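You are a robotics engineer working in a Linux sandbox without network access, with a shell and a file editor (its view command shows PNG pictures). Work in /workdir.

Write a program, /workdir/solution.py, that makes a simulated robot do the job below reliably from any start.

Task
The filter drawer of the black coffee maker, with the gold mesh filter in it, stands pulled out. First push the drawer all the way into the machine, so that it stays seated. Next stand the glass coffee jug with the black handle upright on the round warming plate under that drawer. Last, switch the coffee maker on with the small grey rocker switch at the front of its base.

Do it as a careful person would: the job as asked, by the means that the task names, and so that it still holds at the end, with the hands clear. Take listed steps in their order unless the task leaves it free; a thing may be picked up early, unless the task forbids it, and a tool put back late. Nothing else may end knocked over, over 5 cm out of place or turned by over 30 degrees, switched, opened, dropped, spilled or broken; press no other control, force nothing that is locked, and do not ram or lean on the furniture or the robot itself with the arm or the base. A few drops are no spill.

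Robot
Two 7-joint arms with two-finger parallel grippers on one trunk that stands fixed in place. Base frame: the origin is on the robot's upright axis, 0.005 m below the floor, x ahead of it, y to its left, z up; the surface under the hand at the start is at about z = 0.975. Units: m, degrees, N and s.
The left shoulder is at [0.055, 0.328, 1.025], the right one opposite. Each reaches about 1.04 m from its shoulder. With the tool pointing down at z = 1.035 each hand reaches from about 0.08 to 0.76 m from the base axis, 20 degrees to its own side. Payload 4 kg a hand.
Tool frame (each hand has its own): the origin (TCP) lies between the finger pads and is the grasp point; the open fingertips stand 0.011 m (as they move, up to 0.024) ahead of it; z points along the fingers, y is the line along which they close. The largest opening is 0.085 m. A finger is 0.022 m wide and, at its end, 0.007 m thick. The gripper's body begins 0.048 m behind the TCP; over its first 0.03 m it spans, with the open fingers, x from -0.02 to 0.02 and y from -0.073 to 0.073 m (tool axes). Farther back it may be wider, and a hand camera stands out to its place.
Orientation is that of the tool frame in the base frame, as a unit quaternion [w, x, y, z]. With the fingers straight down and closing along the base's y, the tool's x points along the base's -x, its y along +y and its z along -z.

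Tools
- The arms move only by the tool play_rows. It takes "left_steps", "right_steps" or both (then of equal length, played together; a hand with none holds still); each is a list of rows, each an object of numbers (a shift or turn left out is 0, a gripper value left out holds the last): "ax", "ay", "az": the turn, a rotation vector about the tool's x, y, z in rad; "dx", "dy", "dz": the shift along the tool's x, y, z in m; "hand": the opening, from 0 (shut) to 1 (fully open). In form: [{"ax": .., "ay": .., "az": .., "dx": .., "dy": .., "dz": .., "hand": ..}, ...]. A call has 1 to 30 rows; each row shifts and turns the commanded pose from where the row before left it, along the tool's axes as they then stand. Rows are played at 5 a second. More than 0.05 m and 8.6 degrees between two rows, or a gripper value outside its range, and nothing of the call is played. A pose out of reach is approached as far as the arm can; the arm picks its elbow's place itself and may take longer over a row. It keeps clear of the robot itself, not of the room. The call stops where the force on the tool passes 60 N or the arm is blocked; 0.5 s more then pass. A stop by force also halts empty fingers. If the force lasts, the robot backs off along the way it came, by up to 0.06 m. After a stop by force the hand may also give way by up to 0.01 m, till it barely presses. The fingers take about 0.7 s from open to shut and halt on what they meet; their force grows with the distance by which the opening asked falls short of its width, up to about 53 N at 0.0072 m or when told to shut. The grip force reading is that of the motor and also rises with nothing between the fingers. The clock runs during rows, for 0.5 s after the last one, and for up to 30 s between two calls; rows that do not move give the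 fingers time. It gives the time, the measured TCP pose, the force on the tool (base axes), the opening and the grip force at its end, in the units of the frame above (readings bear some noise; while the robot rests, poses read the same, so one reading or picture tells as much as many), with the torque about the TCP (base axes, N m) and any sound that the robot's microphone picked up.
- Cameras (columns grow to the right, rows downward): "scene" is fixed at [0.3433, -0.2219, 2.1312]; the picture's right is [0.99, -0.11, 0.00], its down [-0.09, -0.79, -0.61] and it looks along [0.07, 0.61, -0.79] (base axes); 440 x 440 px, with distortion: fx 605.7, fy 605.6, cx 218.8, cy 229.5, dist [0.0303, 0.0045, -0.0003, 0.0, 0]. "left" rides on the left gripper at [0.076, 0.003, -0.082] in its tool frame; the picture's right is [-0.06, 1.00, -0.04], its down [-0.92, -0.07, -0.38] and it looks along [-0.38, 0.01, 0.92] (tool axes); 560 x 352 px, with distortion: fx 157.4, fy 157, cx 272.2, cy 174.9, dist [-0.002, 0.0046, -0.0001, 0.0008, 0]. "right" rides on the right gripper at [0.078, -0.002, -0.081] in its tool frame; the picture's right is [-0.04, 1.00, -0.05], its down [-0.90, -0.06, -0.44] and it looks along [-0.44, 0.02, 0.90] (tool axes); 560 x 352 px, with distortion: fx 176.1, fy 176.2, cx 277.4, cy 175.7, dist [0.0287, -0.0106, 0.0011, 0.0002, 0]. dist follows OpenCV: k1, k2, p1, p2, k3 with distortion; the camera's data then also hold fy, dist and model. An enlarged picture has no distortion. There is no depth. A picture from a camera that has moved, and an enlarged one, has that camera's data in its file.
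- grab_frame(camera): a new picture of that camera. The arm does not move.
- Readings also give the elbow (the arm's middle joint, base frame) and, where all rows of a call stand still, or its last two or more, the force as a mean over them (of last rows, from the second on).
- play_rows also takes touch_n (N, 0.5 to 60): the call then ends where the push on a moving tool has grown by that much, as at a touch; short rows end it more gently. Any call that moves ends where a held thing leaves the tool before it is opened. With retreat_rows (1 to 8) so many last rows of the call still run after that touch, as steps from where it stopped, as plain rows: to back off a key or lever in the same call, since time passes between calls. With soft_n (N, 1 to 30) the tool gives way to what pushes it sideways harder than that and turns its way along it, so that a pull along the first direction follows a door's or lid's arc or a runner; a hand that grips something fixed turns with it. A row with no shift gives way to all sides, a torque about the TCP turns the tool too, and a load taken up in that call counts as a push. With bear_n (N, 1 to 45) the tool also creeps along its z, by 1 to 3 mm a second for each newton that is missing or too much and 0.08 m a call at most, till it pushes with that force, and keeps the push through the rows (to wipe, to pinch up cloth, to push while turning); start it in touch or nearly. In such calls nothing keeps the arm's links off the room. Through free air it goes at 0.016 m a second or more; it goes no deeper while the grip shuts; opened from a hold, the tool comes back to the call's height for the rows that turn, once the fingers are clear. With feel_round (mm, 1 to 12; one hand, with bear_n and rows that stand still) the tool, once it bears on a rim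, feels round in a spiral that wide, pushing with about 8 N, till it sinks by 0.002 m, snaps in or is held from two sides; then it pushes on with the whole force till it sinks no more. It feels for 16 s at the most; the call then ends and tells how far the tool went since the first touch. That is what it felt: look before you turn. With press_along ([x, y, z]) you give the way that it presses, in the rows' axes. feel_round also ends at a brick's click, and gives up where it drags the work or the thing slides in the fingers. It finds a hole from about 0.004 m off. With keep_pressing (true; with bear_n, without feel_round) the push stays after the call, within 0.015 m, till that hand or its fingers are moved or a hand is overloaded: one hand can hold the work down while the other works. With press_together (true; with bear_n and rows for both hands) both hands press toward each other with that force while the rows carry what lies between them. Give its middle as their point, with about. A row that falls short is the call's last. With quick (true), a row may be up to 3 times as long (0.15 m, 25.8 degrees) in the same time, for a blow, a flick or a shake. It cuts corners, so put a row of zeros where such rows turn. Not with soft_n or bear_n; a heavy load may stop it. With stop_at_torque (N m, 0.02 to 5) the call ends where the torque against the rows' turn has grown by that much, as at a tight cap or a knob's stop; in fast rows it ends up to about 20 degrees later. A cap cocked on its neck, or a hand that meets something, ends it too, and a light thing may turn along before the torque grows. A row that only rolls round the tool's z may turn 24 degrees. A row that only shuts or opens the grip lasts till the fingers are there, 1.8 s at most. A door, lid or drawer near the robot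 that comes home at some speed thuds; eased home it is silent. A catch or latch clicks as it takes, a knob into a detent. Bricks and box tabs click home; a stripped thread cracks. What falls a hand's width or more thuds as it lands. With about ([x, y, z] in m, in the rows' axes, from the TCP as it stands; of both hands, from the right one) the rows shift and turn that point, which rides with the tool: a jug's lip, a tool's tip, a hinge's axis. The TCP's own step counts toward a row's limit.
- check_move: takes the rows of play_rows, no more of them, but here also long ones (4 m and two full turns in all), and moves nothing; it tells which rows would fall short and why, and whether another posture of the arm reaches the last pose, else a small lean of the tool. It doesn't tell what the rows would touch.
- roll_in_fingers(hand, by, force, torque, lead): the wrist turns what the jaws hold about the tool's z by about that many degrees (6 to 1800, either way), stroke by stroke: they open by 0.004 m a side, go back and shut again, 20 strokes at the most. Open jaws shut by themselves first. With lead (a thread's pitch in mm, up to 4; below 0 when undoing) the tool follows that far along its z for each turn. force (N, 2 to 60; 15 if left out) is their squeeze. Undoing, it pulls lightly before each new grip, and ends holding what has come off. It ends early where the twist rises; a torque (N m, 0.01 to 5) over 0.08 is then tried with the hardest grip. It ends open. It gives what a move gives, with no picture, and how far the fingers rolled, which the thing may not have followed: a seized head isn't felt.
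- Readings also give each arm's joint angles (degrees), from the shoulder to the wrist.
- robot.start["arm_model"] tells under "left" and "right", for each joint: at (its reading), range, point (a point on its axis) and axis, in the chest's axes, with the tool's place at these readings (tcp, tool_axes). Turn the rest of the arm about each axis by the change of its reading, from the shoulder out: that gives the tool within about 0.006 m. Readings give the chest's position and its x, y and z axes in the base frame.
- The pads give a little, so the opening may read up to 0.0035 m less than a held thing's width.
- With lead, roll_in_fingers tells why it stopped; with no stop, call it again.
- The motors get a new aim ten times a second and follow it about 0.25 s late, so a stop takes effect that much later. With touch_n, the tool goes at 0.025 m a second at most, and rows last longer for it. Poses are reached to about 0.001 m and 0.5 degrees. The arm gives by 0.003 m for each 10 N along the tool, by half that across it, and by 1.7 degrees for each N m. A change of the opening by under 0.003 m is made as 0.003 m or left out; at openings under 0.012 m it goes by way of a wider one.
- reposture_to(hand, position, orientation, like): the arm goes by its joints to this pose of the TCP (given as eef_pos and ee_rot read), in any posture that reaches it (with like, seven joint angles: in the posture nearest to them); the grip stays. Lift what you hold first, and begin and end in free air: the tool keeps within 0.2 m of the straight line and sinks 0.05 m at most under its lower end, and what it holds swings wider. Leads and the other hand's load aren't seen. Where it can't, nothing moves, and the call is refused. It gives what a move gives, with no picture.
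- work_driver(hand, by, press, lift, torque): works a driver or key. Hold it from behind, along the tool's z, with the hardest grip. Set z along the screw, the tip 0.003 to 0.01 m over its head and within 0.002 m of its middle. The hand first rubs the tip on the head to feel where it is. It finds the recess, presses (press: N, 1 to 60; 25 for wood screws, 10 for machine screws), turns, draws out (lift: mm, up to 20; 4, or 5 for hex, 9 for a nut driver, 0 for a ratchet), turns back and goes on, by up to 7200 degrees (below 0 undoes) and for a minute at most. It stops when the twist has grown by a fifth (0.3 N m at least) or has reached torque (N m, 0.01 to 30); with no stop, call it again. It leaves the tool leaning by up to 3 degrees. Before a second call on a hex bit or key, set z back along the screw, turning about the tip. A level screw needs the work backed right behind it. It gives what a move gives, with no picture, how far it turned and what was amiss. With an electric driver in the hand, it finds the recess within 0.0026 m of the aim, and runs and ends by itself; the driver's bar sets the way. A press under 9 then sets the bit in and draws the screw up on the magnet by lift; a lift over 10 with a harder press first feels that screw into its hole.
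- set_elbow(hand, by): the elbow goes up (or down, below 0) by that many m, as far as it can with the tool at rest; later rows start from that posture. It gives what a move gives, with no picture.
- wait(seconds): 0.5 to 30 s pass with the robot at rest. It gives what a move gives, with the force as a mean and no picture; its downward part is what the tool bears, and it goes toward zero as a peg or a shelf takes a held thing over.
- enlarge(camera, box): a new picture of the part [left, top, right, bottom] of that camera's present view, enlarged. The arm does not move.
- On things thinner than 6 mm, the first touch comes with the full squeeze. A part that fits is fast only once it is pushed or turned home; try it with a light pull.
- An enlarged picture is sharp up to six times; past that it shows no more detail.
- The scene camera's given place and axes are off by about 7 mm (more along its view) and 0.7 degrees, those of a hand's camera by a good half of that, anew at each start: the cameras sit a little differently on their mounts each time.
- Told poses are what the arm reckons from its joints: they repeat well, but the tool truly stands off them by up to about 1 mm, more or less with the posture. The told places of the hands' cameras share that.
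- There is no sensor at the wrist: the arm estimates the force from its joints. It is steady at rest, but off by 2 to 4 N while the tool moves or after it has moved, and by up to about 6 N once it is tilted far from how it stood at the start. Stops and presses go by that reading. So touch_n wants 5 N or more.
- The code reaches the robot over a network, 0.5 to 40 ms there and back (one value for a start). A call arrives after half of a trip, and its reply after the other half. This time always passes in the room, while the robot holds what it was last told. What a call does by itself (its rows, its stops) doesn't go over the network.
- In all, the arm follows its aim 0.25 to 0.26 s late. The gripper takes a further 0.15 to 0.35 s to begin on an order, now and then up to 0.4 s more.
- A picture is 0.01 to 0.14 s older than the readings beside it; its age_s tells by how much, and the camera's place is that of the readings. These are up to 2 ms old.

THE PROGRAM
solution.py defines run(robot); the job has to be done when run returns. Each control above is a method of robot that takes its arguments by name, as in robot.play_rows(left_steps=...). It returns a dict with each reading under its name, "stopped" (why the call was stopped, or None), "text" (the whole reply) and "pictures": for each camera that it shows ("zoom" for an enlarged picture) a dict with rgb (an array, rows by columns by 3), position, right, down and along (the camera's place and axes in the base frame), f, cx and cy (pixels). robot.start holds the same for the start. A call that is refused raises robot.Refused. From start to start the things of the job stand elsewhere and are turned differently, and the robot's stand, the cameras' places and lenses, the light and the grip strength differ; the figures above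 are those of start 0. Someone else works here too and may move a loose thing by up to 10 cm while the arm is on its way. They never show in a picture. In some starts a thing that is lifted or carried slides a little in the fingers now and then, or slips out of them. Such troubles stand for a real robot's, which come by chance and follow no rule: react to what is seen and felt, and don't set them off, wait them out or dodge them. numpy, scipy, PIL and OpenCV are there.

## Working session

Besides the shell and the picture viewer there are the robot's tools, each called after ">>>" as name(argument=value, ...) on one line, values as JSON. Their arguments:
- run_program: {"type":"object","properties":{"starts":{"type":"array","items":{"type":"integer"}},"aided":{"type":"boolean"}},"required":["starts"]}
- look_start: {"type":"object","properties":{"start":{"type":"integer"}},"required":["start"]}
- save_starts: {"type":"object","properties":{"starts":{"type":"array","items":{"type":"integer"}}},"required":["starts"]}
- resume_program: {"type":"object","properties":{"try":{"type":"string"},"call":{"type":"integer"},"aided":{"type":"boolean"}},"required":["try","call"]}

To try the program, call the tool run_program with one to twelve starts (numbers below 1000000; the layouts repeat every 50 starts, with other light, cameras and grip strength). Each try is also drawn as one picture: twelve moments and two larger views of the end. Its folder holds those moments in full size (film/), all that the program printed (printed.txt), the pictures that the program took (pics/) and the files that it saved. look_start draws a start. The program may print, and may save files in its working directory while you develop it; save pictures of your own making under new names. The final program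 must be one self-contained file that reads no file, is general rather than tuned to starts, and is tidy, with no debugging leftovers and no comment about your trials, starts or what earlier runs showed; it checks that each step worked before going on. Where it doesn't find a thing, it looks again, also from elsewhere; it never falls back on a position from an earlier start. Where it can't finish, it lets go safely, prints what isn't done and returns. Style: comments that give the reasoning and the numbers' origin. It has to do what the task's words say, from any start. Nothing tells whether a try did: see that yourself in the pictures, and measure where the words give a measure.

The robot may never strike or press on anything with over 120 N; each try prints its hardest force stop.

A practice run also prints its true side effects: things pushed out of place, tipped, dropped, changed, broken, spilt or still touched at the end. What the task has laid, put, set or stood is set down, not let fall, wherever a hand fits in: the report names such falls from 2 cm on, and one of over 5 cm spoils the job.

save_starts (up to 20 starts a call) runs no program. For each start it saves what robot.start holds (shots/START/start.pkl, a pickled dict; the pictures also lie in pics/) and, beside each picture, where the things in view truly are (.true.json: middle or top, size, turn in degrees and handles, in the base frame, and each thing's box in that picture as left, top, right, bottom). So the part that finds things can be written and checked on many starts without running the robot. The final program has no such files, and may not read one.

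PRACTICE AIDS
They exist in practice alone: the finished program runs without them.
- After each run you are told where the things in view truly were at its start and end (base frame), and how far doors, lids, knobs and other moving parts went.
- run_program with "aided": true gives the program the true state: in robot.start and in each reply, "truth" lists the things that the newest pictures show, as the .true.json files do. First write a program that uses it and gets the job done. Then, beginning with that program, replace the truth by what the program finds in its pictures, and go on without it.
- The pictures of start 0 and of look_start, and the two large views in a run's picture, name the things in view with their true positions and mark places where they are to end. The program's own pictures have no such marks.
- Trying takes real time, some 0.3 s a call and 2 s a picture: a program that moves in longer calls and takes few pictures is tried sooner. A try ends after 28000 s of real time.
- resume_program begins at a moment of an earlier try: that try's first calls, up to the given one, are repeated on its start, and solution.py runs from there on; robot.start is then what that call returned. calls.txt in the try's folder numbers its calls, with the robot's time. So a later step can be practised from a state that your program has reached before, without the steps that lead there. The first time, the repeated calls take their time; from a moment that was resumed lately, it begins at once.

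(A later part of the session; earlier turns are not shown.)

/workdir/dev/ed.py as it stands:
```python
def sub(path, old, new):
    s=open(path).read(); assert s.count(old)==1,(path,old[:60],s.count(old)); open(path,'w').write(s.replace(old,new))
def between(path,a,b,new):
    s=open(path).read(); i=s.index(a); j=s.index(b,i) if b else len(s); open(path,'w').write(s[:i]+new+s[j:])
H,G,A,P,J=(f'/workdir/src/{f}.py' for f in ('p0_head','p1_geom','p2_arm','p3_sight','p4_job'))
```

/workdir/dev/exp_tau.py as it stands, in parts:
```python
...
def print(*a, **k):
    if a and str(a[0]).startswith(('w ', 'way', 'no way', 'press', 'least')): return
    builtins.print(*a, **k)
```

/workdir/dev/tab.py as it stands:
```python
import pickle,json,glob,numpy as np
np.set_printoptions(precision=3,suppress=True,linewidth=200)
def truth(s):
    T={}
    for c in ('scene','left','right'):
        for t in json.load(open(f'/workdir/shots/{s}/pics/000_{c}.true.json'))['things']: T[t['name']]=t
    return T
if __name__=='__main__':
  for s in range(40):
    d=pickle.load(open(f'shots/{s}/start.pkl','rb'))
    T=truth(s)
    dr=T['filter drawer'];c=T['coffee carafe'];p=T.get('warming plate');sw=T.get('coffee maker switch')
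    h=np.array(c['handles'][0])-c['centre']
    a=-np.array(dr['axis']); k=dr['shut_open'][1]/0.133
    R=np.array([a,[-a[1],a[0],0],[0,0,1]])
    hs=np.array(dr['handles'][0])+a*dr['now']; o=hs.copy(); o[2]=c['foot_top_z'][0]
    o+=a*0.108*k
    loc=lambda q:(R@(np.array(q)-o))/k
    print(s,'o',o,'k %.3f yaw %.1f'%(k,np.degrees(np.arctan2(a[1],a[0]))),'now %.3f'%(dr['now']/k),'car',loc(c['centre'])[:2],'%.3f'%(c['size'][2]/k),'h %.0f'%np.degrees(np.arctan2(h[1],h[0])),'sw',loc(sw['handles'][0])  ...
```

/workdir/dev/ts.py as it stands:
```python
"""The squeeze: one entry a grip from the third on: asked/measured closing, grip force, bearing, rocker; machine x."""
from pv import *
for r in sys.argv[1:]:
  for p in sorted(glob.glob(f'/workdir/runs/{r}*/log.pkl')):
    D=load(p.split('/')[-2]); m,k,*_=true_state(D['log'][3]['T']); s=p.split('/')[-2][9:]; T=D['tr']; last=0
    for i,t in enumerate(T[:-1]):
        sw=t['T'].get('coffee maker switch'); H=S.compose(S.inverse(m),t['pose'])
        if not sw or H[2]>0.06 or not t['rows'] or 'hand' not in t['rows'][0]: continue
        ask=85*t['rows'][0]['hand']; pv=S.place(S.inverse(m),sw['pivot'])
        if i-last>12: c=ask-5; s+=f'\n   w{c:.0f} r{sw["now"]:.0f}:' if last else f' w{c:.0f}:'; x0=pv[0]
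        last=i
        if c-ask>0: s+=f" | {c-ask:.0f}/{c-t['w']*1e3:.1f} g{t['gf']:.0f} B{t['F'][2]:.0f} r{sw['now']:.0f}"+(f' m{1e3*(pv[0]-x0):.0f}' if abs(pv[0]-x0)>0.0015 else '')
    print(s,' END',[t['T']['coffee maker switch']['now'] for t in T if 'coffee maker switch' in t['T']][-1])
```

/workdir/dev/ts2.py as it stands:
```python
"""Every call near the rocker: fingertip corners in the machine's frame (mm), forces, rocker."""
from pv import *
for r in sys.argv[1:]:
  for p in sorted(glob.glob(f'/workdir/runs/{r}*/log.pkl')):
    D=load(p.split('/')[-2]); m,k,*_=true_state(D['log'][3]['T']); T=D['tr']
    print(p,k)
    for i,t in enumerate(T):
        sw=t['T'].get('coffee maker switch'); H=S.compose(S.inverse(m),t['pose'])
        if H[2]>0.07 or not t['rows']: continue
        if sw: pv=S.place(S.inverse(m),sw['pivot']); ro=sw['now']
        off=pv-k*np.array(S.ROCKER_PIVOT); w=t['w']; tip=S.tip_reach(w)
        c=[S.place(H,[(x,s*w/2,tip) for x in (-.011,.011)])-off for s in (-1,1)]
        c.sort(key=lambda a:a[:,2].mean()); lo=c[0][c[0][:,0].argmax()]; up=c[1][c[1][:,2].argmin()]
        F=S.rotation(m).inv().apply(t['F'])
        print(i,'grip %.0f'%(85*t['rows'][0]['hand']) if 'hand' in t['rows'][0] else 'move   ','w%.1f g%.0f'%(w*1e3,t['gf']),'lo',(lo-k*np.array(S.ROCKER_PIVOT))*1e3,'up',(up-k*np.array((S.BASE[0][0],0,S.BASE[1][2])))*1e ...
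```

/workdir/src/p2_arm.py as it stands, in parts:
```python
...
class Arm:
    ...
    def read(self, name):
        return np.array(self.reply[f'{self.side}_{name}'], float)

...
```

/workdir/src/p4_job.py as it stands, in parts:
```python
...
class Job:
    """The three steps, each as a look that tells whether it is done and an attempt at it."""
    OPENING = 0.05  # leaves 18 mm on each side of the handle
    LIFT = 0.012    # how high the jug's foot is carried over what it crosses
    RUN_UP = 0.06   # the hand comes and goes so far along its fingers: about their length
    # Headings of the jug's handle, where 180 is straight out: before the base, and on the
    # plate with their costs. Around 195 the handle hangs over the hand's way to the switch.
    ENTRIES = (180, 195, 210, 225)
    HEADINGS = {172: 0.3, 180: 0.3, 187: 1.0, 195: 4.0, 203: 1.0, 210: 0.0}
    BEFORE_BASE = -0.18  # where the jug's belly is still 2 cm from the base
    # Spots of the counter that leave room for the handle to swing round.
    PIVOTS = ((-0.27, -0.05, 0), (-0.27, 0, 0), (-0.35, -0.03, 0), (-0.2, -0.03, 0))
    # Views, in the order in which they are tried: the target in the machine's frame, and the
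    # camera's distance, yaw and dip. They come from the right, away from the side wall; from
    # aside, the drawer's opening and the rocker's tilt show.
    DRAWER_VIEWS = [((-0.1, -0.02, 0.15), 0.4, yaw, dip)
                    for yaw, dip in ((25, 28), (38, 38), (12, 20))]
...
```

>>> run_program(starts=[73,74,75,76,77,78,79,80], aided=true)

```text
start 73: the program ran to its end; ended at 266 s after 203 calls; force stops 0; side effects: none; picture: runs/058_start73/film.png
truly, at the start (base frame, m): filter drawer middle [0.67, 0.375, 1.107], slid to 0.1145 (shut 0.0, open 0.119); coffee carafe middle [0.521, 0.399, 0.945], turned -106.0 degrees; warming plate top [0.807, 0.37, 0.916], turned -92.0 degrees; coffee maker switch middle [0.721, 0.373, 0.896], turned to -12.0 degrees (shut -12.0, open 12.0); dishwasher latch middle [0.415, -0.316, 0.77], slid to 0.0 (shut 0.0, open 0.052); glass turntable plate middle [0.6, -0.114, 0.944], turned -92.0 degrees; glass turntable plate middle [0.6, -0.111, 0.933], turned -92.0 degrees; plastic bowl lid middle [0.758, -0.388, 1.004], turned 98.0 degrees; mesh coffee filter middle [0.69, 0.374, 1.121], turned -92.0 degrees; round storage lid middle [0.708, -0.547, 0.96], turned -92.0 degrees; stemless wine glass middle [0.76, -0.278, 0.934], turned -92.0 degrees; dish rack middle [0.739, -0.487, 0.944], turned -92.0 degrees; dishwasher stop button middle [0.393, -0.24, 0.7], slid to -0.0 (shut 0.0, open 0.003); baking sheet middle [0.603, -0.023, 0.916], turned -91.0 degrees; dishwasher hot wash button middle [0.394, -0.208, 0.7], slid to -0.0 (shut 0.0, open 0.003)
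truly, at the end (base frame, m): filter drawer middle [0.783, 0.371, 1.107], slid to 0.0 (shut 0.0, open 0.119); coffee carafe middle [0.786, 0.359, 0.983], turned -63.0 degrees; warming plate top [0.806, 0.37, 0.916], turned -92.0 degrees; coffee maker switch middle [0.72, 0.373, 0.897], turned to 12.0 degrees (shut -12.0, open 12.0); floral pot lid middle [0.593, 0.106, 0.978], turned -92.0 degrees; dishwasher latch middle [0.415, -0.316, 0.77], slid to 0.0 (shut 0.0, open 0.052); water tank middle [0.804, 0.259, 1.006], turned -92.0 degrees; glass turntable plate middle [0.6, -0.114, 0.944], turned -92.0 degrees; glass turntable plate middle [0.6, -0.111, 0.933], turned -92.0 degrees; plastic bowl lid middle [0.758, -0.388, 1.004], turned 98.0 degrees; coffee maker middle [0.836, 0.334, 1.04], turned -92.0 degrees; baking sheet middle [0.603, -0.023, 0.916], turned -91.0 degrees; baking sheet middle [0.603, -0.019, 0.904], turned -92.0 degrees; round storage lid middle [0.708, -0.547, 0.96], turned -92.0 degrees; baking sheet middle [0.604, -0.015, 0.893], turned -94.0 degrees; stemless wine glass middle [0.76, -0.278, 0.934], turned -92.0 degrees
truly, parts that move: filter drawer slides from 0 (shut) to 119 (open) mm: 114.5 at the start, -0 to 114.5 on the way, 0 at the end; coffee maker switch turns from -12 (shut) to 12 (open) degrees: -12 at the start, -12 to 12 on the way, 12 at the end; dishwasher latch slides from 0 (shut) to 52 (open) mm: 0 at the start, 0 to 0 on the way, 0 at the end; dishwasher stop button slides from 0 (shut) to 3 (open) mm: -0 at the start, -0 to -0 on the way, -0 at the end; dishwasher hot wash button slides from 0 (shut) to 3 (open) mm: -0 at the start, -0 to -0 on the way, -0 at the end; towel drawer slides from 0 (shut) to 363 (open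) mm: 0 at the start, 0 to 0 on the way, 0 at the end
M84 6,-2,-1,-0.0,k-1 128/127; M87 128/127; M74 -0/0; FJ!47 640,-164; - 
 turn 28 6mm p90 c6.8; 
 place 210 13mm p39 c5.2; swing swing R83 -12/-12; 
 sq c0.1 w25 16 149 -90; R85 13/12; M87 -1/0;

start 74: the program ran to its end; ended at 250 s after 193 calls; force stops 0; side effects: none; picture: runs/058_start74/film.png
truly, at the start (base frame, m): filter drawer middle [0.549, 0.442, 1.09], slid to 0.1083 (shut 0.0, open 0.117); coffee carafe middle [0.434, 0.394, 0.93], turned -11.0 degrees; warming plate top [0.68, 0.441, 0.902], turned -90.0 degrees; coffee maker switch middle [0.595, 0.441, 0.882], turned to -12.0 degrees (shut -12.0, open 12.0); mesh coffee filter middle [0.568, 0.441, 1.103], turned -90.0 degrees; glass turntable plate middle [0.49, -0.043, 0.929], turned -90.0 degrees; glass turntable plate middle [0.49, -0.039, 0.919], turned -90.0 degrees; floral pot lid middle [0.477, 0.172, 0.96], turned -91.0 degrees; baking sheet middle [0.491, 0.047, 0.902], turned -89.0 degrees; baking sheet middle [0.491, 0.051, 0.89], turned -90.0 degrees; baking sheet middle [0.49, 0.056, 0.879], turned -93.0 degrees; drying mat middle [0.513, 0.031, 0.866], turned -90.0 degrees; water tank middle [0.681, 0.332, 0.991], turned -90.0 degrees; coffee maker middle [0.71, 0.407, 1.023], turned -90.0 degrees
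truly, at the end (base frame, m): filter drawer middle [0.659, 0.443, 1.09], slid to 0.0 (shut 0.0, open 0.117); coffee carafe middle [0.66, 0.436, 0.967], turned -68.0 degrees; coffee maker switch middle [0.597, 0.444, 0.883], turned to 12.0 degrees (shut -12.0, open 12.0); floral pot lid middle [0.477, 0.172, 0.96], turned -91.0 degrees; glass turntable plate middle [0.49, -0.043, 0.929], turned -90.0 degrees; glass turntable plate middle [0.49, -0.039, 0.919], turned -90.0 degrees; mesh coffee filter middle [0.68, 0.442, 1.103], turned -91.0 degrees; baking sheet middle [0.491, 0.047, 0.902], turned -89.0 degrees; baking sheet middle [0.491, 0.051, 0.89], turned -90.0 degrees; baking sheet middle [0.49, 0.056, 0.879], turned -93.0 degrees; water tank middle [0.681, 0.333, 0.991], turned -91.0 degrees; drying mat middle [0.513, 0.031, 0.866], turned -90.0 degrees; coffee maker middle [0.711, 0.408, 1.023], turned -91.0 degrees; little wooden sign middle [0.721, 0.196, 0.945], turned -90.0 degrees
truly, parts that move: filter drawer slides from 0 (shut) to 117 (open) mm: 108.3 at the start, -0 to 108.3 on the way, 0 at the end; coffee maker switch turns from -12 (shut) to 12 (open) degrees: -12 at the start, -12 to 12 on the way, 12 at the end; cup cupboard left door turns from 0 (shut) to 86 (open) degrees: 0 at the start, 0 to 0 on the way, 0 at the end; towel drawer slides from 0 (shut) to 356 (open) mm: 0 at the start, 0 to 0 on the way, 0 at the end
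swing M85 122/122; M78 121/122; swing M86 -0/0; - 
 turn -50 12mm p90 c2.8; swing 
 place 203 12mm p45 c3.6; swing R82 -10/-12; 
 sq c0.2 w25 24 149 -90; R86 14/12; swing M86 -1/0;

start 75: the program ran to its end; ended at 566 s after 393 calls; force stops 0; side effects: none; picture: runs/058_start75/film.png
truly, at the start (base frame, m): filter drawer middle [0.587, 0.423, 1.221], slid to 0.1156 (shut 0.0, open 0.131); coffee carafe middle [0.488, 0.422, 1.042], turned -98.0 degrees; coffee maker switch middle [0.633, 0.423, 0.989], turned to -12.0 degrees (shut -12.0, open 12.0); floral pot lid middle [0.504, 0.121, 1.074], turned -90.0 degrees; mesh coffee filter middle [0.609, 0.423, 1.237], turned -90.0 degrees; glass turntable plate middle [0.521, -0.119, 1.04], turned -90.0 degrees; dishwasher latch middle [0.326, -0.348, 0.85], slid to 0.0 (shut 0.0, open 0.058); glass turntable plate middle [0.521, -0.115, 1.028], turned -90.0 degrees; plastic bowl lid middle [0.709, -0.406, 1.108], turned 90.0 degrees; stemless wine glass middle [0.704, -0.283, 1.03], turned -90.0 degrees; water tank middle [0.73, 0.301, 1.11], turned -90.0 degrees; baking sheet middle [0.52, -0.018, 1.009], turned -88.0 degrees; dish rack middle [0.689, -0.523, 1.046], turned -90.0 degrees; drying mat middle [0.546, -0.037, 0.971], turned -90.0 degrees; baking sheet middle [0.52, -0.014, 0.997], turned -90.0 degrees; baking sheet middle [0.52, -0.01, 0.985], turned -92.0 degrees
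truly, at the end (base frame, m): filter drawer middle [0.726, 0.431, 1.221], slid to 0.0 (shut 0.0, open 0.131); coffee carafe middle [0.729, 0.432, 1.084], turned -97.0 degrees; coffee maker switch middle [0.658, 0.439, 0.99], turned to 8.5 degrees (shut -12.0, open 12.0); glass turntable plate middle [0.521, -0.119, 1.04], turned -90.0 degrees; dishwasher latch middle [0.326, -0.348, 0.85], slid to 0.0 (shut 0.0, open 0.058); glass turntable plate middle [0.521, -0.115, 1.028], turned -90.0 degrees; plastic bowl lid middle [0.709, -0.406, 1.108], turned 90.0 degrees; floral pot lid middle [0.504, 0.121, 1.074], turned -90.0 degrees; stemless wine glass middle [0.704, -0.283, 1.03], turned -90.0 degrees; baking sheet middle [0.52, -0.018, 1.009], turned -88.0 degrees; water tank middle [0.739, 0.307, 1.11], turned -97.0 degrees; dish rack middle [0.689, -0.523, 1.046], turned -90.0 degrees; drying mat middle [0.546, -0.037, 0.971], turned -90.0 degrees; baking sheet middle [0.52, -0.014, 0.997], turned -90.0 degrees; baking sheet middle [0.52, -0.01, 0.985], turned -92.0 degrees; round storage lid middle [0.655, -0.594, 1.06], turned -90.0 degrees
truly, parts that move: filter drawer slides from 0 (shut) to 131 (open) mm: 115.6 at the start, -0 to 115.6 on the way, 0 at the end; coffee maker switch turns from -12 (shut) to 12 (open) degrees: -12 at the start, -12 to 8.5 on the way, 8.5 at the end; dishwasher latch slides from 0 (shut) to 58 (open) mm: 0 at the start, 0 to 0 on the way, 0 at the end; towel drawer slides from 0 (shut) to 399 (open) mm: 0 at the start, 0 to 0 on the way, 0 at the end
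M80 116/117; M85 116/117; B!58; M87 -1/0; - 
 turn 23 14mm p90 c1.5; 
 place 180 14mm p39 c1.3; 
 place 180 14mm p39 c1.1; R83 -12/-12; 
 sq c0.5 w43 16 131 -50; R86 2/2; 
 sq c0.5 w43 16 131 -50; R85 2/2; 
 sq c0.5 w43 16 131 -50; R88 5/5; 
 sq c0.5 w43 16 131 -50; R87 7/7; 
 sq c0.5 w43 16 131 -50; R87 7/7; 
 sq c0.5 w43 16 131 -50; R87 7/7; 
 sq c0.3 w43 24 131 -50; R85 8/8; 
 sq c0.3 w43 24 131 -50; R86 8/8; M89 0/0; J!79 10,2;

start 76: the program ran to its end; ended at 235 s after 175 calls; force stops 0; side effects: none; picture: runs/058_start76/film.png
truly, at the start (base frame, m): filter drawer middle [0.676, 0.411, 1.073], slid to 0.0997 (shut 0.0, open 0.115); coffee carafe middle [0.544, 0.415, 0.916], turned -5.0 degrees; warming plate top [0.797, 0.4, 0.888], turned -95.0 degrees; coffee maker switch middle [0.715, 0.407, 0.869], turned to -12.0 degrees (shut -12.0, open 12.0); glass turntable plate middle [0.572, -0.057, 0.915], turned -95.0 degrees; glass turntable plate middle [0.573, -0.054, 0.905], turned -95.0 degrees; floral pot lid middle [0.577, 0.155, 0.948], turned -95.0 degrees; baking sheet middle [0.58, 0.031, 0.888], turned -94.0 degrees; baking sheet middle [0.581, 0.035, 0.877], turned -95.0 degrees; baking sheet middle [0.581, 0.038, 0.866], turned -97.0 degrees; drying mat middle [0.601, 0.012, 0.853], turned -95.0 degrees; mesh coffee filter middle [0.696, 0.409, 1.086], turned -95.0 degrees; cup cupboard right door middle [0.664, -0.054, 1.599], turned to 0.0 degrees (shut 0.0, open 100.0)
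truly, at the end (base frame, m): filter drawer middle [0.776, 0.402, 1.073], slid to 0.0 (shut 0.0, open 0.115); coffee carafe middle [0.779, 0.394, 0.953], turned -73.0 degrees; warming plate top [0.799, 0.399, 0.888], turned -96.0 degrees; coffee maker switch middle [0.716, 0.408, 0.87], turned to 11.6 degrees (shut -12.0, open 12.0); floral pot lid middle [0.577, 0.155, 0.948], turned -95.0 degrees; glass turntable plate middle [0.572, -0.057, 0.915], turned -95.0 degrees; glass turntable plate middle [0.573, -0.054, 0.905], turned -95.0 degrees; mesh coffee filter middle [0.797, 0.4, 1.086], turned -96.0 degrees; baking sheet middle [0.58, 0.031, 0.888], turned -94.0 degrees; baking sheet middle [0.581, 0.035, 0.877], turned -95.0 degrees; baking sheet middle [0.581, 0.038, 0.866], turned -97.0 degrees; water tank middle [0.79, 0.293, 0.975], turned -96.0 degrees; drying mat middle [0.601, 0.012, 0.853], turned -95.0 degrees; coffee maker middle [0.825, 0.363, 1.008], turned -96.0 degrees; little wooden sign middle [0.818, 0.156, 0.943], turned -95.0 degrees; cup cupboard right door middle [0.664, -0.054, 1.599], turned to 0.0 degrees (shut 0.0, open 100.0)
truly, parts that move: filter drawer slides from 0 (shut) to 115 (open) mm: 99.7 at the start, -0 to 99.7 on the way, 0 at the end; coffee maker switch turns from -12 (shut) to 12 (open) degrees: -12 at the start, -12 to 11.6 on the way, 11.6 at the end; cup cupboard right door turns from 0 (shut) to 100 (open) degrees: 0 at the start, 0 to 0 on the way, 0 at the end; towel drawer slides from 0 (shut) to 350 (open) mm: -0 at the start, -0 to -0 on the way, -0 at the end
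M85 5,1,-2,0.3,k-0 115/114; M87 114/114; M90 -1/0; - 
 turn -60 12mm p90 c2.1; 
 place 203 12mm p39 c3.5; swing R85 -10/-12; 
 sq c0.1 w24 16 149 -90; R86 13/12; M90 -1/0;

start 77: the program ran to its end; ended at 301 s after 219 calls; force stops 0; side effects: none; picture: runs/058_start77/film.png
truly, at the start (base frame, m): filter drawer middle [0.626, 0.397, 1.115], slid to 0.1072 (shut 0.0, open 0.12); coffee carafe middle [0.503, 0.387, 0.951], turned 119.0 degrees; warming plate top [0.756, 0.387, 0.922], turned -94.0 degrees; coffee maker switch middle [0.669, 0.394, 0.902], turned to -12.0 degrees (shut -12.0, open 12.0); plastic bowl lid middle [0.677, -0.373, 1.011], turned 86.0 degrees; glass turntable plate middle [0.526, -0.093, 0.949], turned -94.0 degrees; glass turntable plate middle [0.527, -0.089, 0.939], turned -94.0 degrees; round storage lid middle [0.616, -0.526, 0.966], turned -95.0 degrees; dish rack middle [0.651, -0.476, 0.953], turned -94.0 degrees; dishwasher latch middle [0.332, -0.289, 0.774], slid to 0.0 (shut 0.0, open 0.053); stemless wine glass middle [0.683, -0.27, 0.94], turned -94.0 degrees; mesh coffee filter middle [0.646, 0.396, 1.129], turned -94.0 degrees; wooden drain board middle [0.656, -0.474, 0.888], turned -94.0 degrees; tub lid middle [0.708, -0.527, 0.975], turned -94.0 degrees; baking sheet middle [0.533, 0.0, 0.922], turned -93.0 degrees; lid middle [0.774, -0.277, 0.973], turned -94.0 degrees
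truly, at the end (base frame, m): filter drawer middle [0.735, 0.391, 1.115], slid to 0.0 (shut 0.0, open 0.12); coffee carafe middle [0.735, 0.383, 0.989], turned -72.0 degrees; warming plate top [0.758, 0.389, 0.922], turned -95.0 degrees; coffee maker switch middle [0.672, 0.396, 0.903], turned to 12.0 degrees (shut -12.0, open 12.0); floral pot lid middle [0.528, 0.128, 0.981], turned -94.0 degrees; plastic bowl lid middle [0.677, -0.373, 1.011], turned 86.0 degrees; glass turntable plate middle [0.526, -0.093, 0.949], turned -94.0 degrees; glass turntable plate middle [0.527, -0.089, 0.939], turned -94.0 degrees; round storage lid middle [0.616, -0.526, 0.966], turned -95.0 degrees; dish rack middle [0.651, -0.476, 0.953], turned -94.0 degrees; dishwasher latch middle [0.332, -0.289, 0.774], slid to 0.0 (shut 0.0, open 0.053); stemless wine glass middle [0.683, -0.27, 0.94], turned -94.0 degrees; water tank middle [0.75, 0.277, 1.013], turned -95.0 degrees; wooden drain board middle [0.656, -0.474, 0.888], turned -94.0 degrees; coffee maker middle [0.786, 0.351, 1.047], turned -95.0 degrees; tub lid middle [0.708, -0.527, 0.975], turned -94.0 degrees
truly, parts that move: filter drawer slides from 0 (shut) to 120 (open) mm: 107.2 at the start, -0 to 107.2 on the way, 0 at the end; coffee maker switch turns from -12 (shut) to 12 (open) degrees: -12 at the start, -12 to 12 on the way, 12 at the end; dishwasher latch slides from 0 (shut) to 53 (open) mm: 0 at the start, 0 to 0 on the way, 0 at the end; towel drawer slides from 0 (shut) to 366 (open) mm: -0 at the start, -0 to -0 on the way, -0 at the end
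M87 116/118; M90 116/118; M82 -2/0; - 
 turn -184 13mm p90 c3.6; 
 turn -184 13mm p90 c2.5; J!100 64,-0; Beginning anew: the jug has been moved
J!100 64,-0; - 
 turn -199 6mm p90 c8.0; - 
 turn 17 13mm p90 c1.5; 
 place 203 13mm p39 c3.4; swing R87 -10/-12; 
 sq c0.1 w25 16 149 -90; R85 14/12; M89 -1/0;

start 78: the program ran to its end; ended at 264 s after 190 calls; force stops 0; side effects: none; picture: runs/058_start78/film.png
truly, at the start (base frame, m): filter drawer middle [0.627, 0.403, 1.107], slid to 0.1141 (shut 0.0, open 0.119); coffee carafe middle [0.559, 0.347, 0.945], turned 72.0 degrees; warming plate top [0.764, 0.401, 0.916], turned -91.0 degrees; coffee maker switch middle [0.678, 0.402, 0.897], turned to -12.0 degrees (shut -12.0, open 12.0); dishwasher latch middle [0.384, -0.289, 0.771], slid to 0.0 (shut 0.0, open 0.052); glass turntable plate middle [0.565, -0.086, 0.944], turned -91.0 degrees; glass turntable plate middle [0.565, -0.083, 0.934], turned -91.0 degrees; plastic bowl lid middle [0.732, -0.354, 1.004], turned 106.0 degrees; mesh coffee filter middle [0.647, 0.403, 1.121], turned -91.0 degrees; round storage lid middle [0.679, -0.517, 0.961], turned -91.0 degrees; dish rack middle [0.709, -0.455, 0.946], turned -91.0 degrees; stemless wine glass middle [0.733, -0.241, 0.934], turned -91.0 degrees; wooden drain board middle [0.714, -0.454, 0.883], turned -91.0 degrees; dishwasher stop button middle [0.361, -0.215, 0.702], slid to -0.0 (shut 0.0, open 0.003); baking sheet middle [0.566, 0.005, 0.917], turned -90.0 degrees
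truly, at the end (base frame, m): filter drawer middle [0.742, 0.401, 1.107], slid to 0.0 (shut 0.0, open 0.119); coffee carafe middle [0.746, 0.393, 0.983], turned -61.0 degrees; warming plate top [0.765, 0.401, 0.916], turned -92.0 degrees; coffee maker switch middle [0.679, 0.403, 0.898], turned to 12.0 degrees (shut -12.0, open 12.0); floral pot lid middle [0.554, 0.132, 0.976], turned -91.0 degrees; dishwasher latch middle [0.384, -0.289, 0.771], slid to 0.0 (shut 0.0, open 0.052); glass turntable plate middle [0.565, -0.086, 0.944], turned -91.0 degrees; water tank middle [0.764, 0.29, 1.007], turned -91.0 degrees; glass turntable plate middle [0.565, -0.083, 0.934], turned -91.0 degrees; plastic bowl lid middle [0.732, -0.354, 1.004], turned 106.0 degrees; round storage lid middle [0.679, -0.517, 0.961], turned -91.0 degrees; dish rack middle [0.709, -0.455, 0.946], turned -91.0 degrees; coffee maker middle [0.795, 0.366, 1.04], turned -92.0 degrees; baking sheet middle [0.566, 0.005, 0.917], turned -90.0 degrees; stemless wine glass middle [0.733, -0.241, 0.934], turned -91.0 degrees; baking sheet middle [0.566, 0.009, 0.906], turned -91.0 degrees
truly, parts that move: filter drawer slides from 0 (shut) to 119 (open) mm: 114.1 at the start, -0 to 114.1 on the way, 0 at the end; coffee maker switch turns from -12 (shut) to 12 (open) degrees: -12 at the start, -12 to 12 on the way, 12 at the end; dishwasher latch slides from 0 (shut) to 52 (open) mm: 0 at the start, 0 to 0 on the way, 0 at the end; dishwasher stop button slides from 0 (shut) to 3 (open) mm: -0 at the start, -0 to -0 on the way, -0 at the end; towel drawer slides from 0 (shut) to 361 (open) mm: 0 at the start, 0 to 0 on the way, 0 at the end
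M83 5,-0,-1,1.4,k-1 126/126; M81 126/126; B73; M80 -1/-0; FJ76; - 
 turn -148 6mm p90 c10.9; 
 turn -148 6mm p90 c10.7; 
 place 210 13mm p39 c5.8; swing J88 5,0; swing R84 -11/-12; 
 sq c0.1 w25 16 149 -90; R84 13/12; M90 -1/0;

start 79: the program ran to its end; ended at 377 s after 255 calls; force stops 0; side effects: none; picture: runs/058_start79/film.png
truly, at the start (base frame, m): filter drawer middle [0.532, 0.477, 1.125], slid to 0.1037 (shut 0.0, open 0.121); coffee carafe middle [0.457, 0.469, 0.96], turned 60.0 degrees; warming plate top [0.659, 0.489, 0.931], turned -85.0 degrees; coffee maker switch middle [0.572, 0.481, 0.911], turned to -12.0 degrees (shut -12.0, open 12.0); mesh coffee filter middle [0.553, 0.479, 1.139], turned -85.0 degrees; plastic bowl lid middle [0.708, -0.28, 1.021], turned 121.0 degrees; dishwasher latch middle [0.354, -0.252, 0.783], slid to 0.0 (shut 0.0, open 0.053); round storage lid middle [0.679, -0.447, 0.976], turned -85.0 degrees; dish rack middle [0.702, -0.383, 0.959], turned -85.0 degrees; glass turntable plate middle [0.513, -0.026, 0.96], turned -85.0 degrees; glass turntable plate middle [0.513, -0.022, 0.95], turned -85.0 degrees; wooden drain board middle [0.706, -0.381, 0.897], turned -85.0 degrees; stemless wine glass middle [0.706, -0.182, 0.949], turned -83.0 degrees; floral pot lid middle [0.478, 0.193, 0.992], turned -85.0 degrees; tub lid middle [0.765, -0.422, 0.984], turned -85.0 degrees; dishwasher program dial middle [0.342, -0.457, 0.716], turned to 0.0 degrees (shut 0.0, open 180.0)
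truly, at the end (base frame, m): filter drawer middle [0.637, 0.488, 1.125], slid to 0.0 (shut 0.0, open 0.121); coffee carafe middle [0.64, 0.48, 0.999], turned -62.0 degrees; warming plate top [0.66, 0.49, 0.931], turned -85.0 degrees; coffee maker switch middle [0.573, 0.483, 0.912], turned to 12.0 degrees (shut -12.0, open 12.0); floral pot lid middle [0.478, 0.193, 0.992], turned -85.0 degrees; mesh coffee filter middle [0.658, 0.489, 1.139], turned -85.0 degrees; plastic bowl lid middle [0.708, -0.28, 1.021], turned 121.0 degrees; dishwasher latch middle [0.354, -0.252, 0.783], slid to 0.0 (shut 0.0, open 0.053); round storage lid middle [0.679, -0.447, 0.976], turned -85.0 degrees; water tank middle [0.671, 0.378, 1.023], turned -85.0 degrees; dish rack middle [0.702, -0.383, 0.959], turned -85.0 degrees; glass turntable plate middle [0.513, -0.026, 0.96], turned -85.0 degrees; glass turntable plate middle [0.513, -0.022, 0.949], turned -85.0 degrees; wooden drain board middle [0.706, -0.381, 0.897], turned -85.0 degrees; stemless wine glass middle [0.706, -0.182, 0.949], turned -83.0 degrees; coffee maker middle [0.694, 0.457, 1.057], turned -85.0 degrees
truly, parts that move: filter drawer slides from 0 (shut) to 121 (open) mm: 103.7 at the start, -0 to 103.7 on the way, 0 at the end; coffee maker switch turns from -12 (shut) to 12 (open) degrees: -12 at the start, -12 to 12 on the way, 12 at the end; dishwasher latch slides from 0 (shut) to 53 (open) mm: 0 at the start, 0 to 0 on the way, 0 at the end; dishwasher program dial turns from 0 (shut) to 180 (open) degrees: 0 at the start, 0 to 0 on the way, 0 at the end; cup cupboard left door turns from 0 (shut) to 86 (open) degrees: 0 at the start, 0 to 0 on the way, 0 at the end; towel drawer slides from 0 (shut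) to 368 (open) mm: -0 at the start, -0 to -0 on the way, -0 at the end
M87 113/113; M82 115/113; B70; M87 -0/0; - 
 turn -130 6mm p90 c10.0; swing 
 place 180 13mm p45 c4.5; swing 
 place 180 13mm p45 c2.1; J!100 85,-1; Beginning anew: the jug has been moved
J!100 85,-1; - 
 turn 17 13mm p90 c2.3; 
 turn 17 13mm p90 c2.0; 
 place 203 13mm p45 c4.1; swing R82 -12/-12; 
 sq c0.2 w26 24 149 -90; R85 11/12; 
 sq c0.2 w26 24 149 -90; B75; R85 13/12; M89 -1/0;

start 80: the program ran to its end; ended at 353 s after 252 calls; force stops 0; side effects: none; picture: runs/058_start80/film.png
truly, at the start (base frame, m): filter drawer middle [0.659, 0.375, 1.116], slid to 0.1184 (shut 0.0, open 0.121); coffee carafe middle [0.467, 0.4, 0.952], turned -178.0 degrees; warming plate top [0.8, 0.36, 0.923], turned -96.0 degrees; coffee maker switch middle [0.714, 0.369, 0.903], turned to -12.0 degrees (shut -12.0, open 12.0); glass turntable plate middle [0.56, -0.117, 0.949], turned -96.0 degrees; glass turntable plate middle [0.561, -0.113, 0.939], turned -96.0 degrees; dishwasher latch middle [0.361, -0.307, 0.775], slid to 0.0 (shut 0.0, open 0.053); plastic bowl lid middle [0.706, -0.4, 1.012], turned 92.0 degrees; round storage lid middle [0.641, -0.56, 0.968], turned -96.0 degrees; dish rack middle [0.677, -0.501, 0.952], turned -96.0 degrees; stemless wine glass middle [0.715, -0.276, 0.941], turned -96.0 degrees; mesh coffee filter middle [0.68, 0.372, 1.13], turned -96.0 degrees; wooden drain board middle [0.682, -0.499, 0.889], turned -96.0 degrees; baking sheet middle [0.57, -0.023, 0.921], turned -95.0 degrees; baking sheet middle [0.569, -0.022, 0.909], turned -95.0 degrees; drying mat middle [0.591, -0.043, 0.886], turned -96.0 degrees
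truly, at the end (base frame, m): filter drawer middle [0.778, 0.363, 1.116], slid to 0.0 (shut 0.0, open 0.121); coffee carafe middle [0.78, 0.354, 0.99], turned -73.0 degrees; warming plate top [0.801, 0.361, 0.923], turned -96.0 degrees; coffee maker switch middle [0.715, 0.37, 0.904], turned to 11.9 degrees (shut -12.0, open 12.0); floral pot lid middle [0.568, 0.106, 0.984], turned -96.0 degrees; glass turntable plate middle [0.56, -0.117, 0.949], turned -96.0 degrees; glass turntable plate middle [0.561, -0.113, 0.939], turned -96.0 degrees; dishwasher latch middle [0.361, -0.307, 0.775], slid to 0.0 (shut 0.0, open 0.053); plastic bowl lid middle [0.706, -0.4, 1.012], turned 92.0 degrees; water tank middle [0.791, 0.249, 1.014], turned -96.0 degrees; round storage lid middle [0.641, -0.56, 0.968], turned -96.0 degrees; dish rack middle [0.677, -0.501, 0.952], turned -96.0 degrees; stemless wine glass middle [0.715, -0.276, 0.941], turned -96.0 degrees; coffee maker middle [0.829, 0.323, 1.048], turned -96.0 degrees; baking sheet middle [0.57, -0.023, 0.921], turned -95.0 degrees; wooden drain board middle [0.682, -0.499, 0.889], turned -96.0 degrees
truly, parts that move: filter drawer slides from 0 (shut) to 121 (open) mm: 118.4 at the start, -0 to 118.4 on the way, 0 at the end; coffee maker switch turns from -12 (shut) to 12 (open) degrees: -12 at the start, -12 to 12 on the way, 11.9 at the end; dishwasher latch slides from 0 (shut) to 53 (open) mm: 0 at the start, 0 to 0 on the way, 0 at the end; dishwasher stop button slides from 0 (shut) to 3 (open) mm: -0 at the start, -0 to -0 on the way, -0 at the end; towel drawer slides from 0 (shut) to 367 (open) mm: -0 at the start, -0 to -0 on the way, -0 at the end
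M84 128/130; M89 129/130; M76 -1/0; - - 
 turn 63 13mm p70 c3.6; swing - 
 turn 49 13mm p90 c1.7; 
 place 203 13mm p45 c3.8; swing R87 -10/-12; 
 sq c0.1 w26 16 149 -90; R85 9/7; 
 sq c0.1 w26 16 149 -90; R86 13/12; M91 -1/0;
```

```bash
cd /workdir/dev && python3 ts.py 058_start75; python3 ts2.py 058_start75 | awk '/grip 4[0-2]|grip 3/{p=1} /w5[0-9]/{p=0} p' | head -34 | cut -c1-130; python3 ts.py 0[2-5] 2>/dev/null | grep -A0 "w4[0-9]\|w3[0-9]" | grep -v "^   w43 r[2578]:" | sed 's/| 1\/[^|]*//' | cut -c1-160
```

```text
75 w43: | 1/-1.1 g5 B16 r-12 | 4/2.0 g19 B18 r-11 | 7/3.3 g23 B20 r-11 | 10/9.0 g23 B21 r2 m3 | 8/8.5 g0 B2 r2 m3
   w43 r2: | 1/-0.4 g4 B13 r2 | 4/6.9 g3 B4 r2
   w43 r2: | 1/-0.4 g5 B14 r2 | 4/2.5 g17 B14 r3 | 7/5.7 g4 B14 r5 m6
   w43 r5: | 1/-0.4 g5 B16 r5 | 4/9.0 g19 B20 r7 m2 | 8/6.9 g5 B18 r7 m2
   w43 r7: | 1/-0.6 g5 B17 r7 | 4/2.9 g5 B17 r7 | 7/5.7 g18 B17 r7 | 5/4.4 g0 B3 r7
   w43 r7: | 1/-0.6 g5 B15 r7 | 4/3.3 g17 B17 r7 | 7/4.9 g18 B17 r7 m4 | 10/7.3 g20 B17 r7 m4 | 6/6.1 g0 B1 r7 m4
   w43 r7: | 1/-0.6 g6 B15 r7 | 4/2.5 g18 B17 r8 | 7/6.6 g0 B2 r8 m5
   w43 r8: | 1/-1.1 g5 B15 r8 | 4/2.9 g5 B15 r8 | 7/9.3 g25 B16 r8 m3 | 10/8.1 g4 B14 r8 m4  END 8.5
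116 grip 42 w44.4 g5 lo [-8.68 -0.23  3.78] up [ 10.09 -39.69   1.64] F [-3. -2. 16.] r-12 off [1.52 1.  ]
117 move    w43.9 g4 lo [-8.45 -0.43  3.98] up [  9.97 -39.69   1.51] F [-4. -1. 15.] r-12 off [1.52 1.  ]
118 grip 39 w41.3 g19 lo [-7.06 -1.76  5.67] up [ 10.03 -39.55   1.74] F [-3. -3. 18.] r-11 off [1.52 1.  ]
119 move    w40.4 g19 lo [-6.94 -1.82  5.82] up [  9.07 -39.38   1.68] F [-4. -2. 17.] r-11 off [2.52 2.  ]
120 move    w40.4 g19 lo [-6.95 -1.77  5.91] up [  8.98 -39.39   1.73] F [-5. -2. 20.] r-11 off [2.52 2.  ]
121 grip 36 w40.0 g23 lo [-6.86 -1.91  5.9 ] up [  8.9  -39.2    1.72] F [-5. -2. 20.] r-11 off [2.52 2.  ]
122 move    w38.9 g18 lo [-7.11 -2.35  5.92] up [  7.03 -39.44   1.64] F [-4. -1. 20.] r-11 off [4.52 3.  ]
123 grip 33 w34.3 g23 lo [-5.08 -3.54  8.29] up [  6.36 -38.33   1.36] F [-4. -2. 21.] r2 off [4.52 3.  ]
124 grip 35 w34.8 g0 lo [-6.37 -2.82  9.16] up [  5.49 -37.66   2.91] F [1. 0. 2.] r2 off [4.52 3.  ]
125 move    w35.2 g0 lo [-6.66 -2.57  8.85] up [  5.18 -38.17   1.54] F [ 1. -1.  3.] r2 off [4.52 3.  ]
126 move    w34.8 g0 lo [-12.3   -4.66  14.55] up [ -0.71 -40.06   7.  ] F [2. 0. 2.] r2 off [4.52 3.  ]
127 move    w34.8 g0 lo [-20.1   -5.96  20.65] up [ -8.51 -41.36  13.1 ] F [ 1. -0.  2.] r2 off [4.52 3.  ]
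143 grip 42 w43.7 g4 lo [-6.95  0.79  4.86] up [  9.8  -39.64   1.4 ] F [-3. -1. 13.] r2 off [4.52 3.  ]
144 move    w43.7 g4 lo [-7.    0.78  4.94] up [  9.82 -39.6    1.51] F [-4. -0. 13.] r2 off [4.52 3.  ]
145 grip 39 w36.4 g3 lo [-4.63 -2.08  8.95] up [  8.   -38.45   1.68] F [-3.  0.  4.] r2 off [4.52 3.  ]
146 move    w39.6 g0 lo [-10.44  -3.08  12.09] up [  4.01 -41.24   6.38] F [0. 1. 2.] r2 off [4.52 3.  ]
147 move    w39.6 g0 lo [-18.14  -4.38  18.19] up [ -3.69 -42.54  12.48] F [1. 0. 3.] r2 off [4.52 3.  ]
164 grip 42 w43.7 g5 lo [-5.61  1.52  4.49] up [ 11.22 -38.67   1.54] F [-1. -0. 14.] r2 off [4.52 3.  ]
165 move    w43.7 g5 lo [-5.65  1.56  4.63] up [ 11.22 -38.64   1.58] F [-4. -0. 14.] r2 off [4.52 3.  ]
166 grip 39 w40.8 g17 lo [-4.54 -0.17  6.14] up [ 10.94 -38.61   1.59] F [-2. -1. 14.] r3 off [4.52 3.  ]
167 move    w40.8 g3 lo [-9.    1.28  5.69] up [  5.79 -37.35   1.69] F [-4.  2. 13.] r5 off [10.52  5.  ]
168 grip 36 w37.6 g4 lo [-6.86 -0.33  7.5 ] up [  5.61 -37.53   1.67] F [-4.  2. 14.] r5 off [10.52  5.  ]
169 move    w37.2 g2 lo [-9.89 -2.51  8.21] up [  2.56 -39.51   1.75] F [4. 4. 7.] r5 off [9.52 5.  ]
170 move    w36.7 g0 lo [-19.15  -5.59   9.22] up [ -7.16 -42.48   2.27] F [2. 1. 0.] r5 off [9.52 4.  ]
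187 grip 42 w43.7 g5 lo [-6.02  3.26  4.54] up [  9.93 -37.48   1.43] F [-2. -2. 16.] r5 off [9.52 4.  ]
188 move    w43.7 g5 lo [-6.08  3.23  4.49] up [  9.92 -37.48   1.38] F [-4. -2. 16.] r5 off [9.52 4.  ]
189 grip 39 w34.3 g19 lo [-4.03 -0.28  9.87] up [  6.53 -35.91   1.62] F [-0. -1. 20.] r7 off [11.52  6.  ]
190 grip 35 w36.4 g5 lo [-4.99  1.12  8.97] up [  6.41 -35.92   1.54] F [-3.  1. 18.] r7 off [11.52  6.  ]
191 move    w35.5 g2 lo [-4.8   0.95 10.01] up [  6.07 -35.73   1.59] F [ 2. -1.  4.] r7 off [11.52  6.  ]
192 move    w35.2 g0 lo [-10.72   0.37  14.12] up [  0.06 -36.18   5.29] F [0. 1. 1.] r7 off [11.52  6.  ]
193 move    w35.2 g0 lo [-18.82  -1.63  20.12] up [ -8.04 -38.18  11.29] F [-0.  0.  2.] r7 off [11.52  6.  ]
210 grip 42 w43.9 g5 lo [-7.45  0.44  4.04] up [  8.62 -40.33   1.27] F [-4. -2. 17.] r7 off [11.52  6.  ]
211 move    w43.9 g4 lo [-7.41  0.36  4.14] up [  8.69 -40.43   1.26] F [-5. -2. 16.] r7 off [11.52  6.  ]
212 grip 39 w40.4 g5 lo [-5.24 -2.26  6.43] up [  8.85 -41.15   1.57] F [-4. -2. 17.] r7 off [11.52  7.  ]
```

```bash
cd /workdir && python3 - <<'EOF'
import glob,re,collections
R=collections.defaultdict(list)
for f in sorted(glob.glob('runs/*/printed.txt')):
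    n=f.split('/')[1]
    if int(n[:3])<36: continue
    s=open(f).read(); pl=re.findall(r'place (\d+) (\d+)mm',s); sq=re.findall(r'sq c[\d.]+ w(\d+) (-?\d+) (-?\d+) (-?\d+)',s)
    if pl and sq: R[(pl[-1][0],' '.join(sq[0][1:]))].append(f'{n[9:]}(k{pl[-1][1]},w{sq[0][0]})x{len(sq)}')
for k in sorted(R): print(k,*R[k])
EOF
cat dev/fk.sh; sed -n 1,200p dev/fake.py | cut -c1-220 | tail -32
```

```text
('180', '16 131 -50') 13(k14,w44)x3 25(k14,w43)x1 31(k14,w44)x3 38(k14,w43)x1 58(k14,w44)x2 75(k14,w43)x8
('180', '16 131 130') 52(k14,w43)x2
('180', '24 131 130') 15(k14,w43)x1 23(k13,w41)x1 30(k13,w41)x1 50(k14,w44)x1 65(k14,w43)x1
('180', '8 137 -50') 29(k13,w44)x1 33(k12,w43)x1 39(k13,w44)x1
('180', '8 137 130') 32(k12,w43)x2
('187', '0 143 -120') 15(k14,w40)x1
('203', '16 143 -80') 61(k14,w24)x1
('203', '16 149 -80') 16(k12,w25)x1
('203', '16 149 -90') 27(k13,w25)x2 22(k13,w26)x2 26(k12,w24)x2 28(k13,w25)x1 7(k12,w25)x2 71(k13,w26)x1 72(k13,w26)x1 7(k12,w25)x1 76(k12,w24)x1 77(k13,w25)x1 80(k13,w26)x2
('203', '24 149 -90') 12(k12,w25)x1 7(k12,w25)x1 14(k12,w25)x1 19(k12,w24)x2 20(k12,w25)x1 28(k13,w25)x1 34(k12,w25)x2 35(k13,w26)x1 36(k13,w26)x1 36(k13,w26)x1 51(k12,w25)x1 53(k13,w25)x1 56(k12,w25)x1 60(k12,w25)x1 62(k12,w25)x1 64(k12,w25)x2 66(k12,w25)x1 67(k12,w25)x1 69(k12,w24)x1 70(k12,w25)x1 74(k12,w25)x1 79(k13,w26)x2
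('203', '32 149 -90') 17(k12,w25)x1 24(k12,w25)x1 32(k12,w25)x2 28(k13,w25)x1 34(k12,w25)x2
('203', '8 149 -90') 55(k13,w26)x1
('210', '0 149 -90') 27(k13,w25)x1
('210', '16 143 -80') 18(k14,w25)x1 50(k14,w24)x3 54(k14,w25)x2 63(k14,w25)x1 65(k14,w24)x5 68(k14,w25)x2
('210', '16 149 -90') 21(k13,w26)x2 57(k12,w25)x1 73(k13,w25)x1 78(k13,w25)x1
('210', '24 137 -60') 187(k14,w25)x1
('210', '24 137 120') 237(k14,w25)x1
('210', '24 143 -70') 2(k14,w25)x2 59(k14,w25)x1
('210', '32 137 120') 37(k14,w25)x1 137(k14,w25)x2 87(k14,w25)x1 137(k14,w25)x1 187(k14,w25)x2
('210', '32 143 -70') 11(k14,w25)x1
('210', '32 143 110') 187(k14,w26)x2
#!/bin/bash
cd /workdir; OMP_NUM_THREADS=1 timeout 560 python3 dev/fake.py "$@" > /tmp/f.txt; echo "$(wc -l < /tmp/f.txt) cases, $(grep -c 'Not done' /tmp/f.txt) not done, $(grep -c SHORT /tmp/f.txt) short, $(grep -o 'turn' /tmp/f.txt | wc -l) turns"; grep -E "${SHOW:-Not done|SHORT}" /tmp/f.txt | sed 's/Not done:[^(]*/ND/' | cut -c1-230 | head -${N:-25}
            if not ok[0] and not getattr(s,'short',0): s.short=1; print('SHORT',np.degrees(q).round())
            s.gap(a,q)
            tip=S.place(S.inverse(s.m),S.place(p,(0,0,0.024)))/s.k
            if abs(tip[2]-0.285)<0.02 and abs(tip[1])<0.03 and tip[0]>-0.099: s.d=0
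            if tip[2]<0.048 and tip[0]>-0.112: s.r=12
            if s.hold is not None: s.jug=S.compose(p,s.hold)
            if 'hand' in r:
                w=r['hand']*0.085; s.hold=None
                l=S.place(S.inverse(s.jug),p[:3])/s.k
                if w==0 and np.hypot(*l[:2])<0.11 and 0.1<l[2]<0.16:
                    s.hold=S.compose(S.inverse(p),s.jug); w=s.k*(0.007 if np.hypot(*l[:2])<0.07 else 0.014)
                elif w>0: s.jug[2]=s.m[2]+(0.043*s.k if s.jug[2]>s.m[2]+0.015 else 0)
        s.now=dict(s.now); s.now.update({side+'_eef_pos':p[:3],side+'_ee_rot':np.roll(S.rotation(p).as_quat(),1),side+'_joint angles':np.degrees(q[0]),side+'_gripper_width':w,'stopped':None})
        return s.now
def one(a):
    o=io.StringIO(); t=time.time()
    with contextlib.redirect_stdout(o): f=Fake(*case(a)); j=S.compose(S.inverse(f.m),f.jug); S.run(f)
    return f'== {a} L{case(a)[0]} jug {j[:2]/f.k} {j[3]:.0f} {time.time()-t:.0f}s {f.least[0]} '+o.getvalue().replace('\n',' | ')+'\n'
def case(a):
    """'n': layout n as it is; 'n:seed': the robot's stand jittered; 'n:seed:j': the jug anywhere too."""
    a=a.split(':'); n=int(a[0])
    if len(a)==1: return n,None,None
    r=np.random.default_rng([n,int(a[1])]); move=r.uniform(-1,1,4)*(0.01,0.01,0.01,1.0)
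    if len(a)>2 and 'm' in a[2]: move*=(5,5,1,6)
    if len(a)==2 or 'j' not in a[2]: return n,None,move
    while True:
        j=np.array([r.uniform(-0.39,-0.17),r.uniform(-0.08,0.048),r.uniform(-180,180)]); h=j[:2]+0.115*np.array([np.cos(np.radians(j[2])),np.sin(np.radians(j[2]))])
        if h[1]<0.12 and h[0]<-0.094 and h[1]>-0.18: return n,j,move
if __name__=='__main__':
    from multiprocessing import Pool
    with Pool(2) as P:
        for r in P.imap(one,sys.argv[1:]): print(r,end='',flush=True)
```

```bash
cd /workdir/dev && python3 - <<'EOF'
from ed import *
sub(J,"""    # Headings of the jug's handle, where 180 is straight out: before the base, and on the
    # plate with their costs. Around 195 the handle hangs over the hand's way to the switch.
""","""    # Headings of the jug's handle, where 180 is straight out: before the base, and on the plate
    # with their costs. Under 200 the handle hangs over the hand's best way to the switch.
""")
sub(J,"{172: 0.3, 180: 0.3, 187: 1.0, 195: 4.0, 203: 1.0, 210: 0.0}","{172: 4.0, 180: 4.0, 187: 5.0, 195: 8.0, 203: 1.0, 210: 0.0}")
EOF
./fk.sh $(seq 0 39); grep -o "place [0-9]*" /tmp/f.txt | sort | uniq -c; grep -o " w[0-9]" /tmp/f.txt | sort | uniq -c; grep "place 1[789]" /tmp/f.txt | cut -c1-200
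```

```text
32 cases, 0 not done, 0 short, 38 turns
```

```bash
cd /workdir/dev && cut -c1-210 /tmp/f.txt | head -5; grep -o "pl[a-z]* *[0-9]*" /tmp/f.txt | sort | uniq -c; uptime
```

```text
== 0 L0 jug [-0.327  0.045] -27 36s 0.015 push0/38 c0.5 ; - turn-123s c4.1 ; place210s c3.2 ; sq c0.9 ; 
== 1 L1 jug [-0.249 -0.073] -169 33s 0.02 push0/38 c0.3 ; - turn19s c4.4 ; place203s c3.8 ; sq c2.0 ; 
== 2 L2 jug [-0.373 -0.022] 10 45s 0.021 push0/38 c0.8 ; - turn-160 c2.4 ; place210s c3.3 ; sq c0.9 ; 
== 3 L3 jug [-0.328  0.003] 165 35s 0.011 push0/45 c0.7 ; - turn45s c5.6 ; place203s c3.7 ; sq c1.6 ; 
== 4 L4 jug [-0.364 -0.051] -27 40s -0.006 push0/38 c0.5 ; - turn-123s c3.2 ; place210 c3.1 ; sq c0.8 ; 
     21 place203
     11 place210
 17:31:22 up 16:32,  0 users,  load average: 1.88, 1.77, 1.27
```

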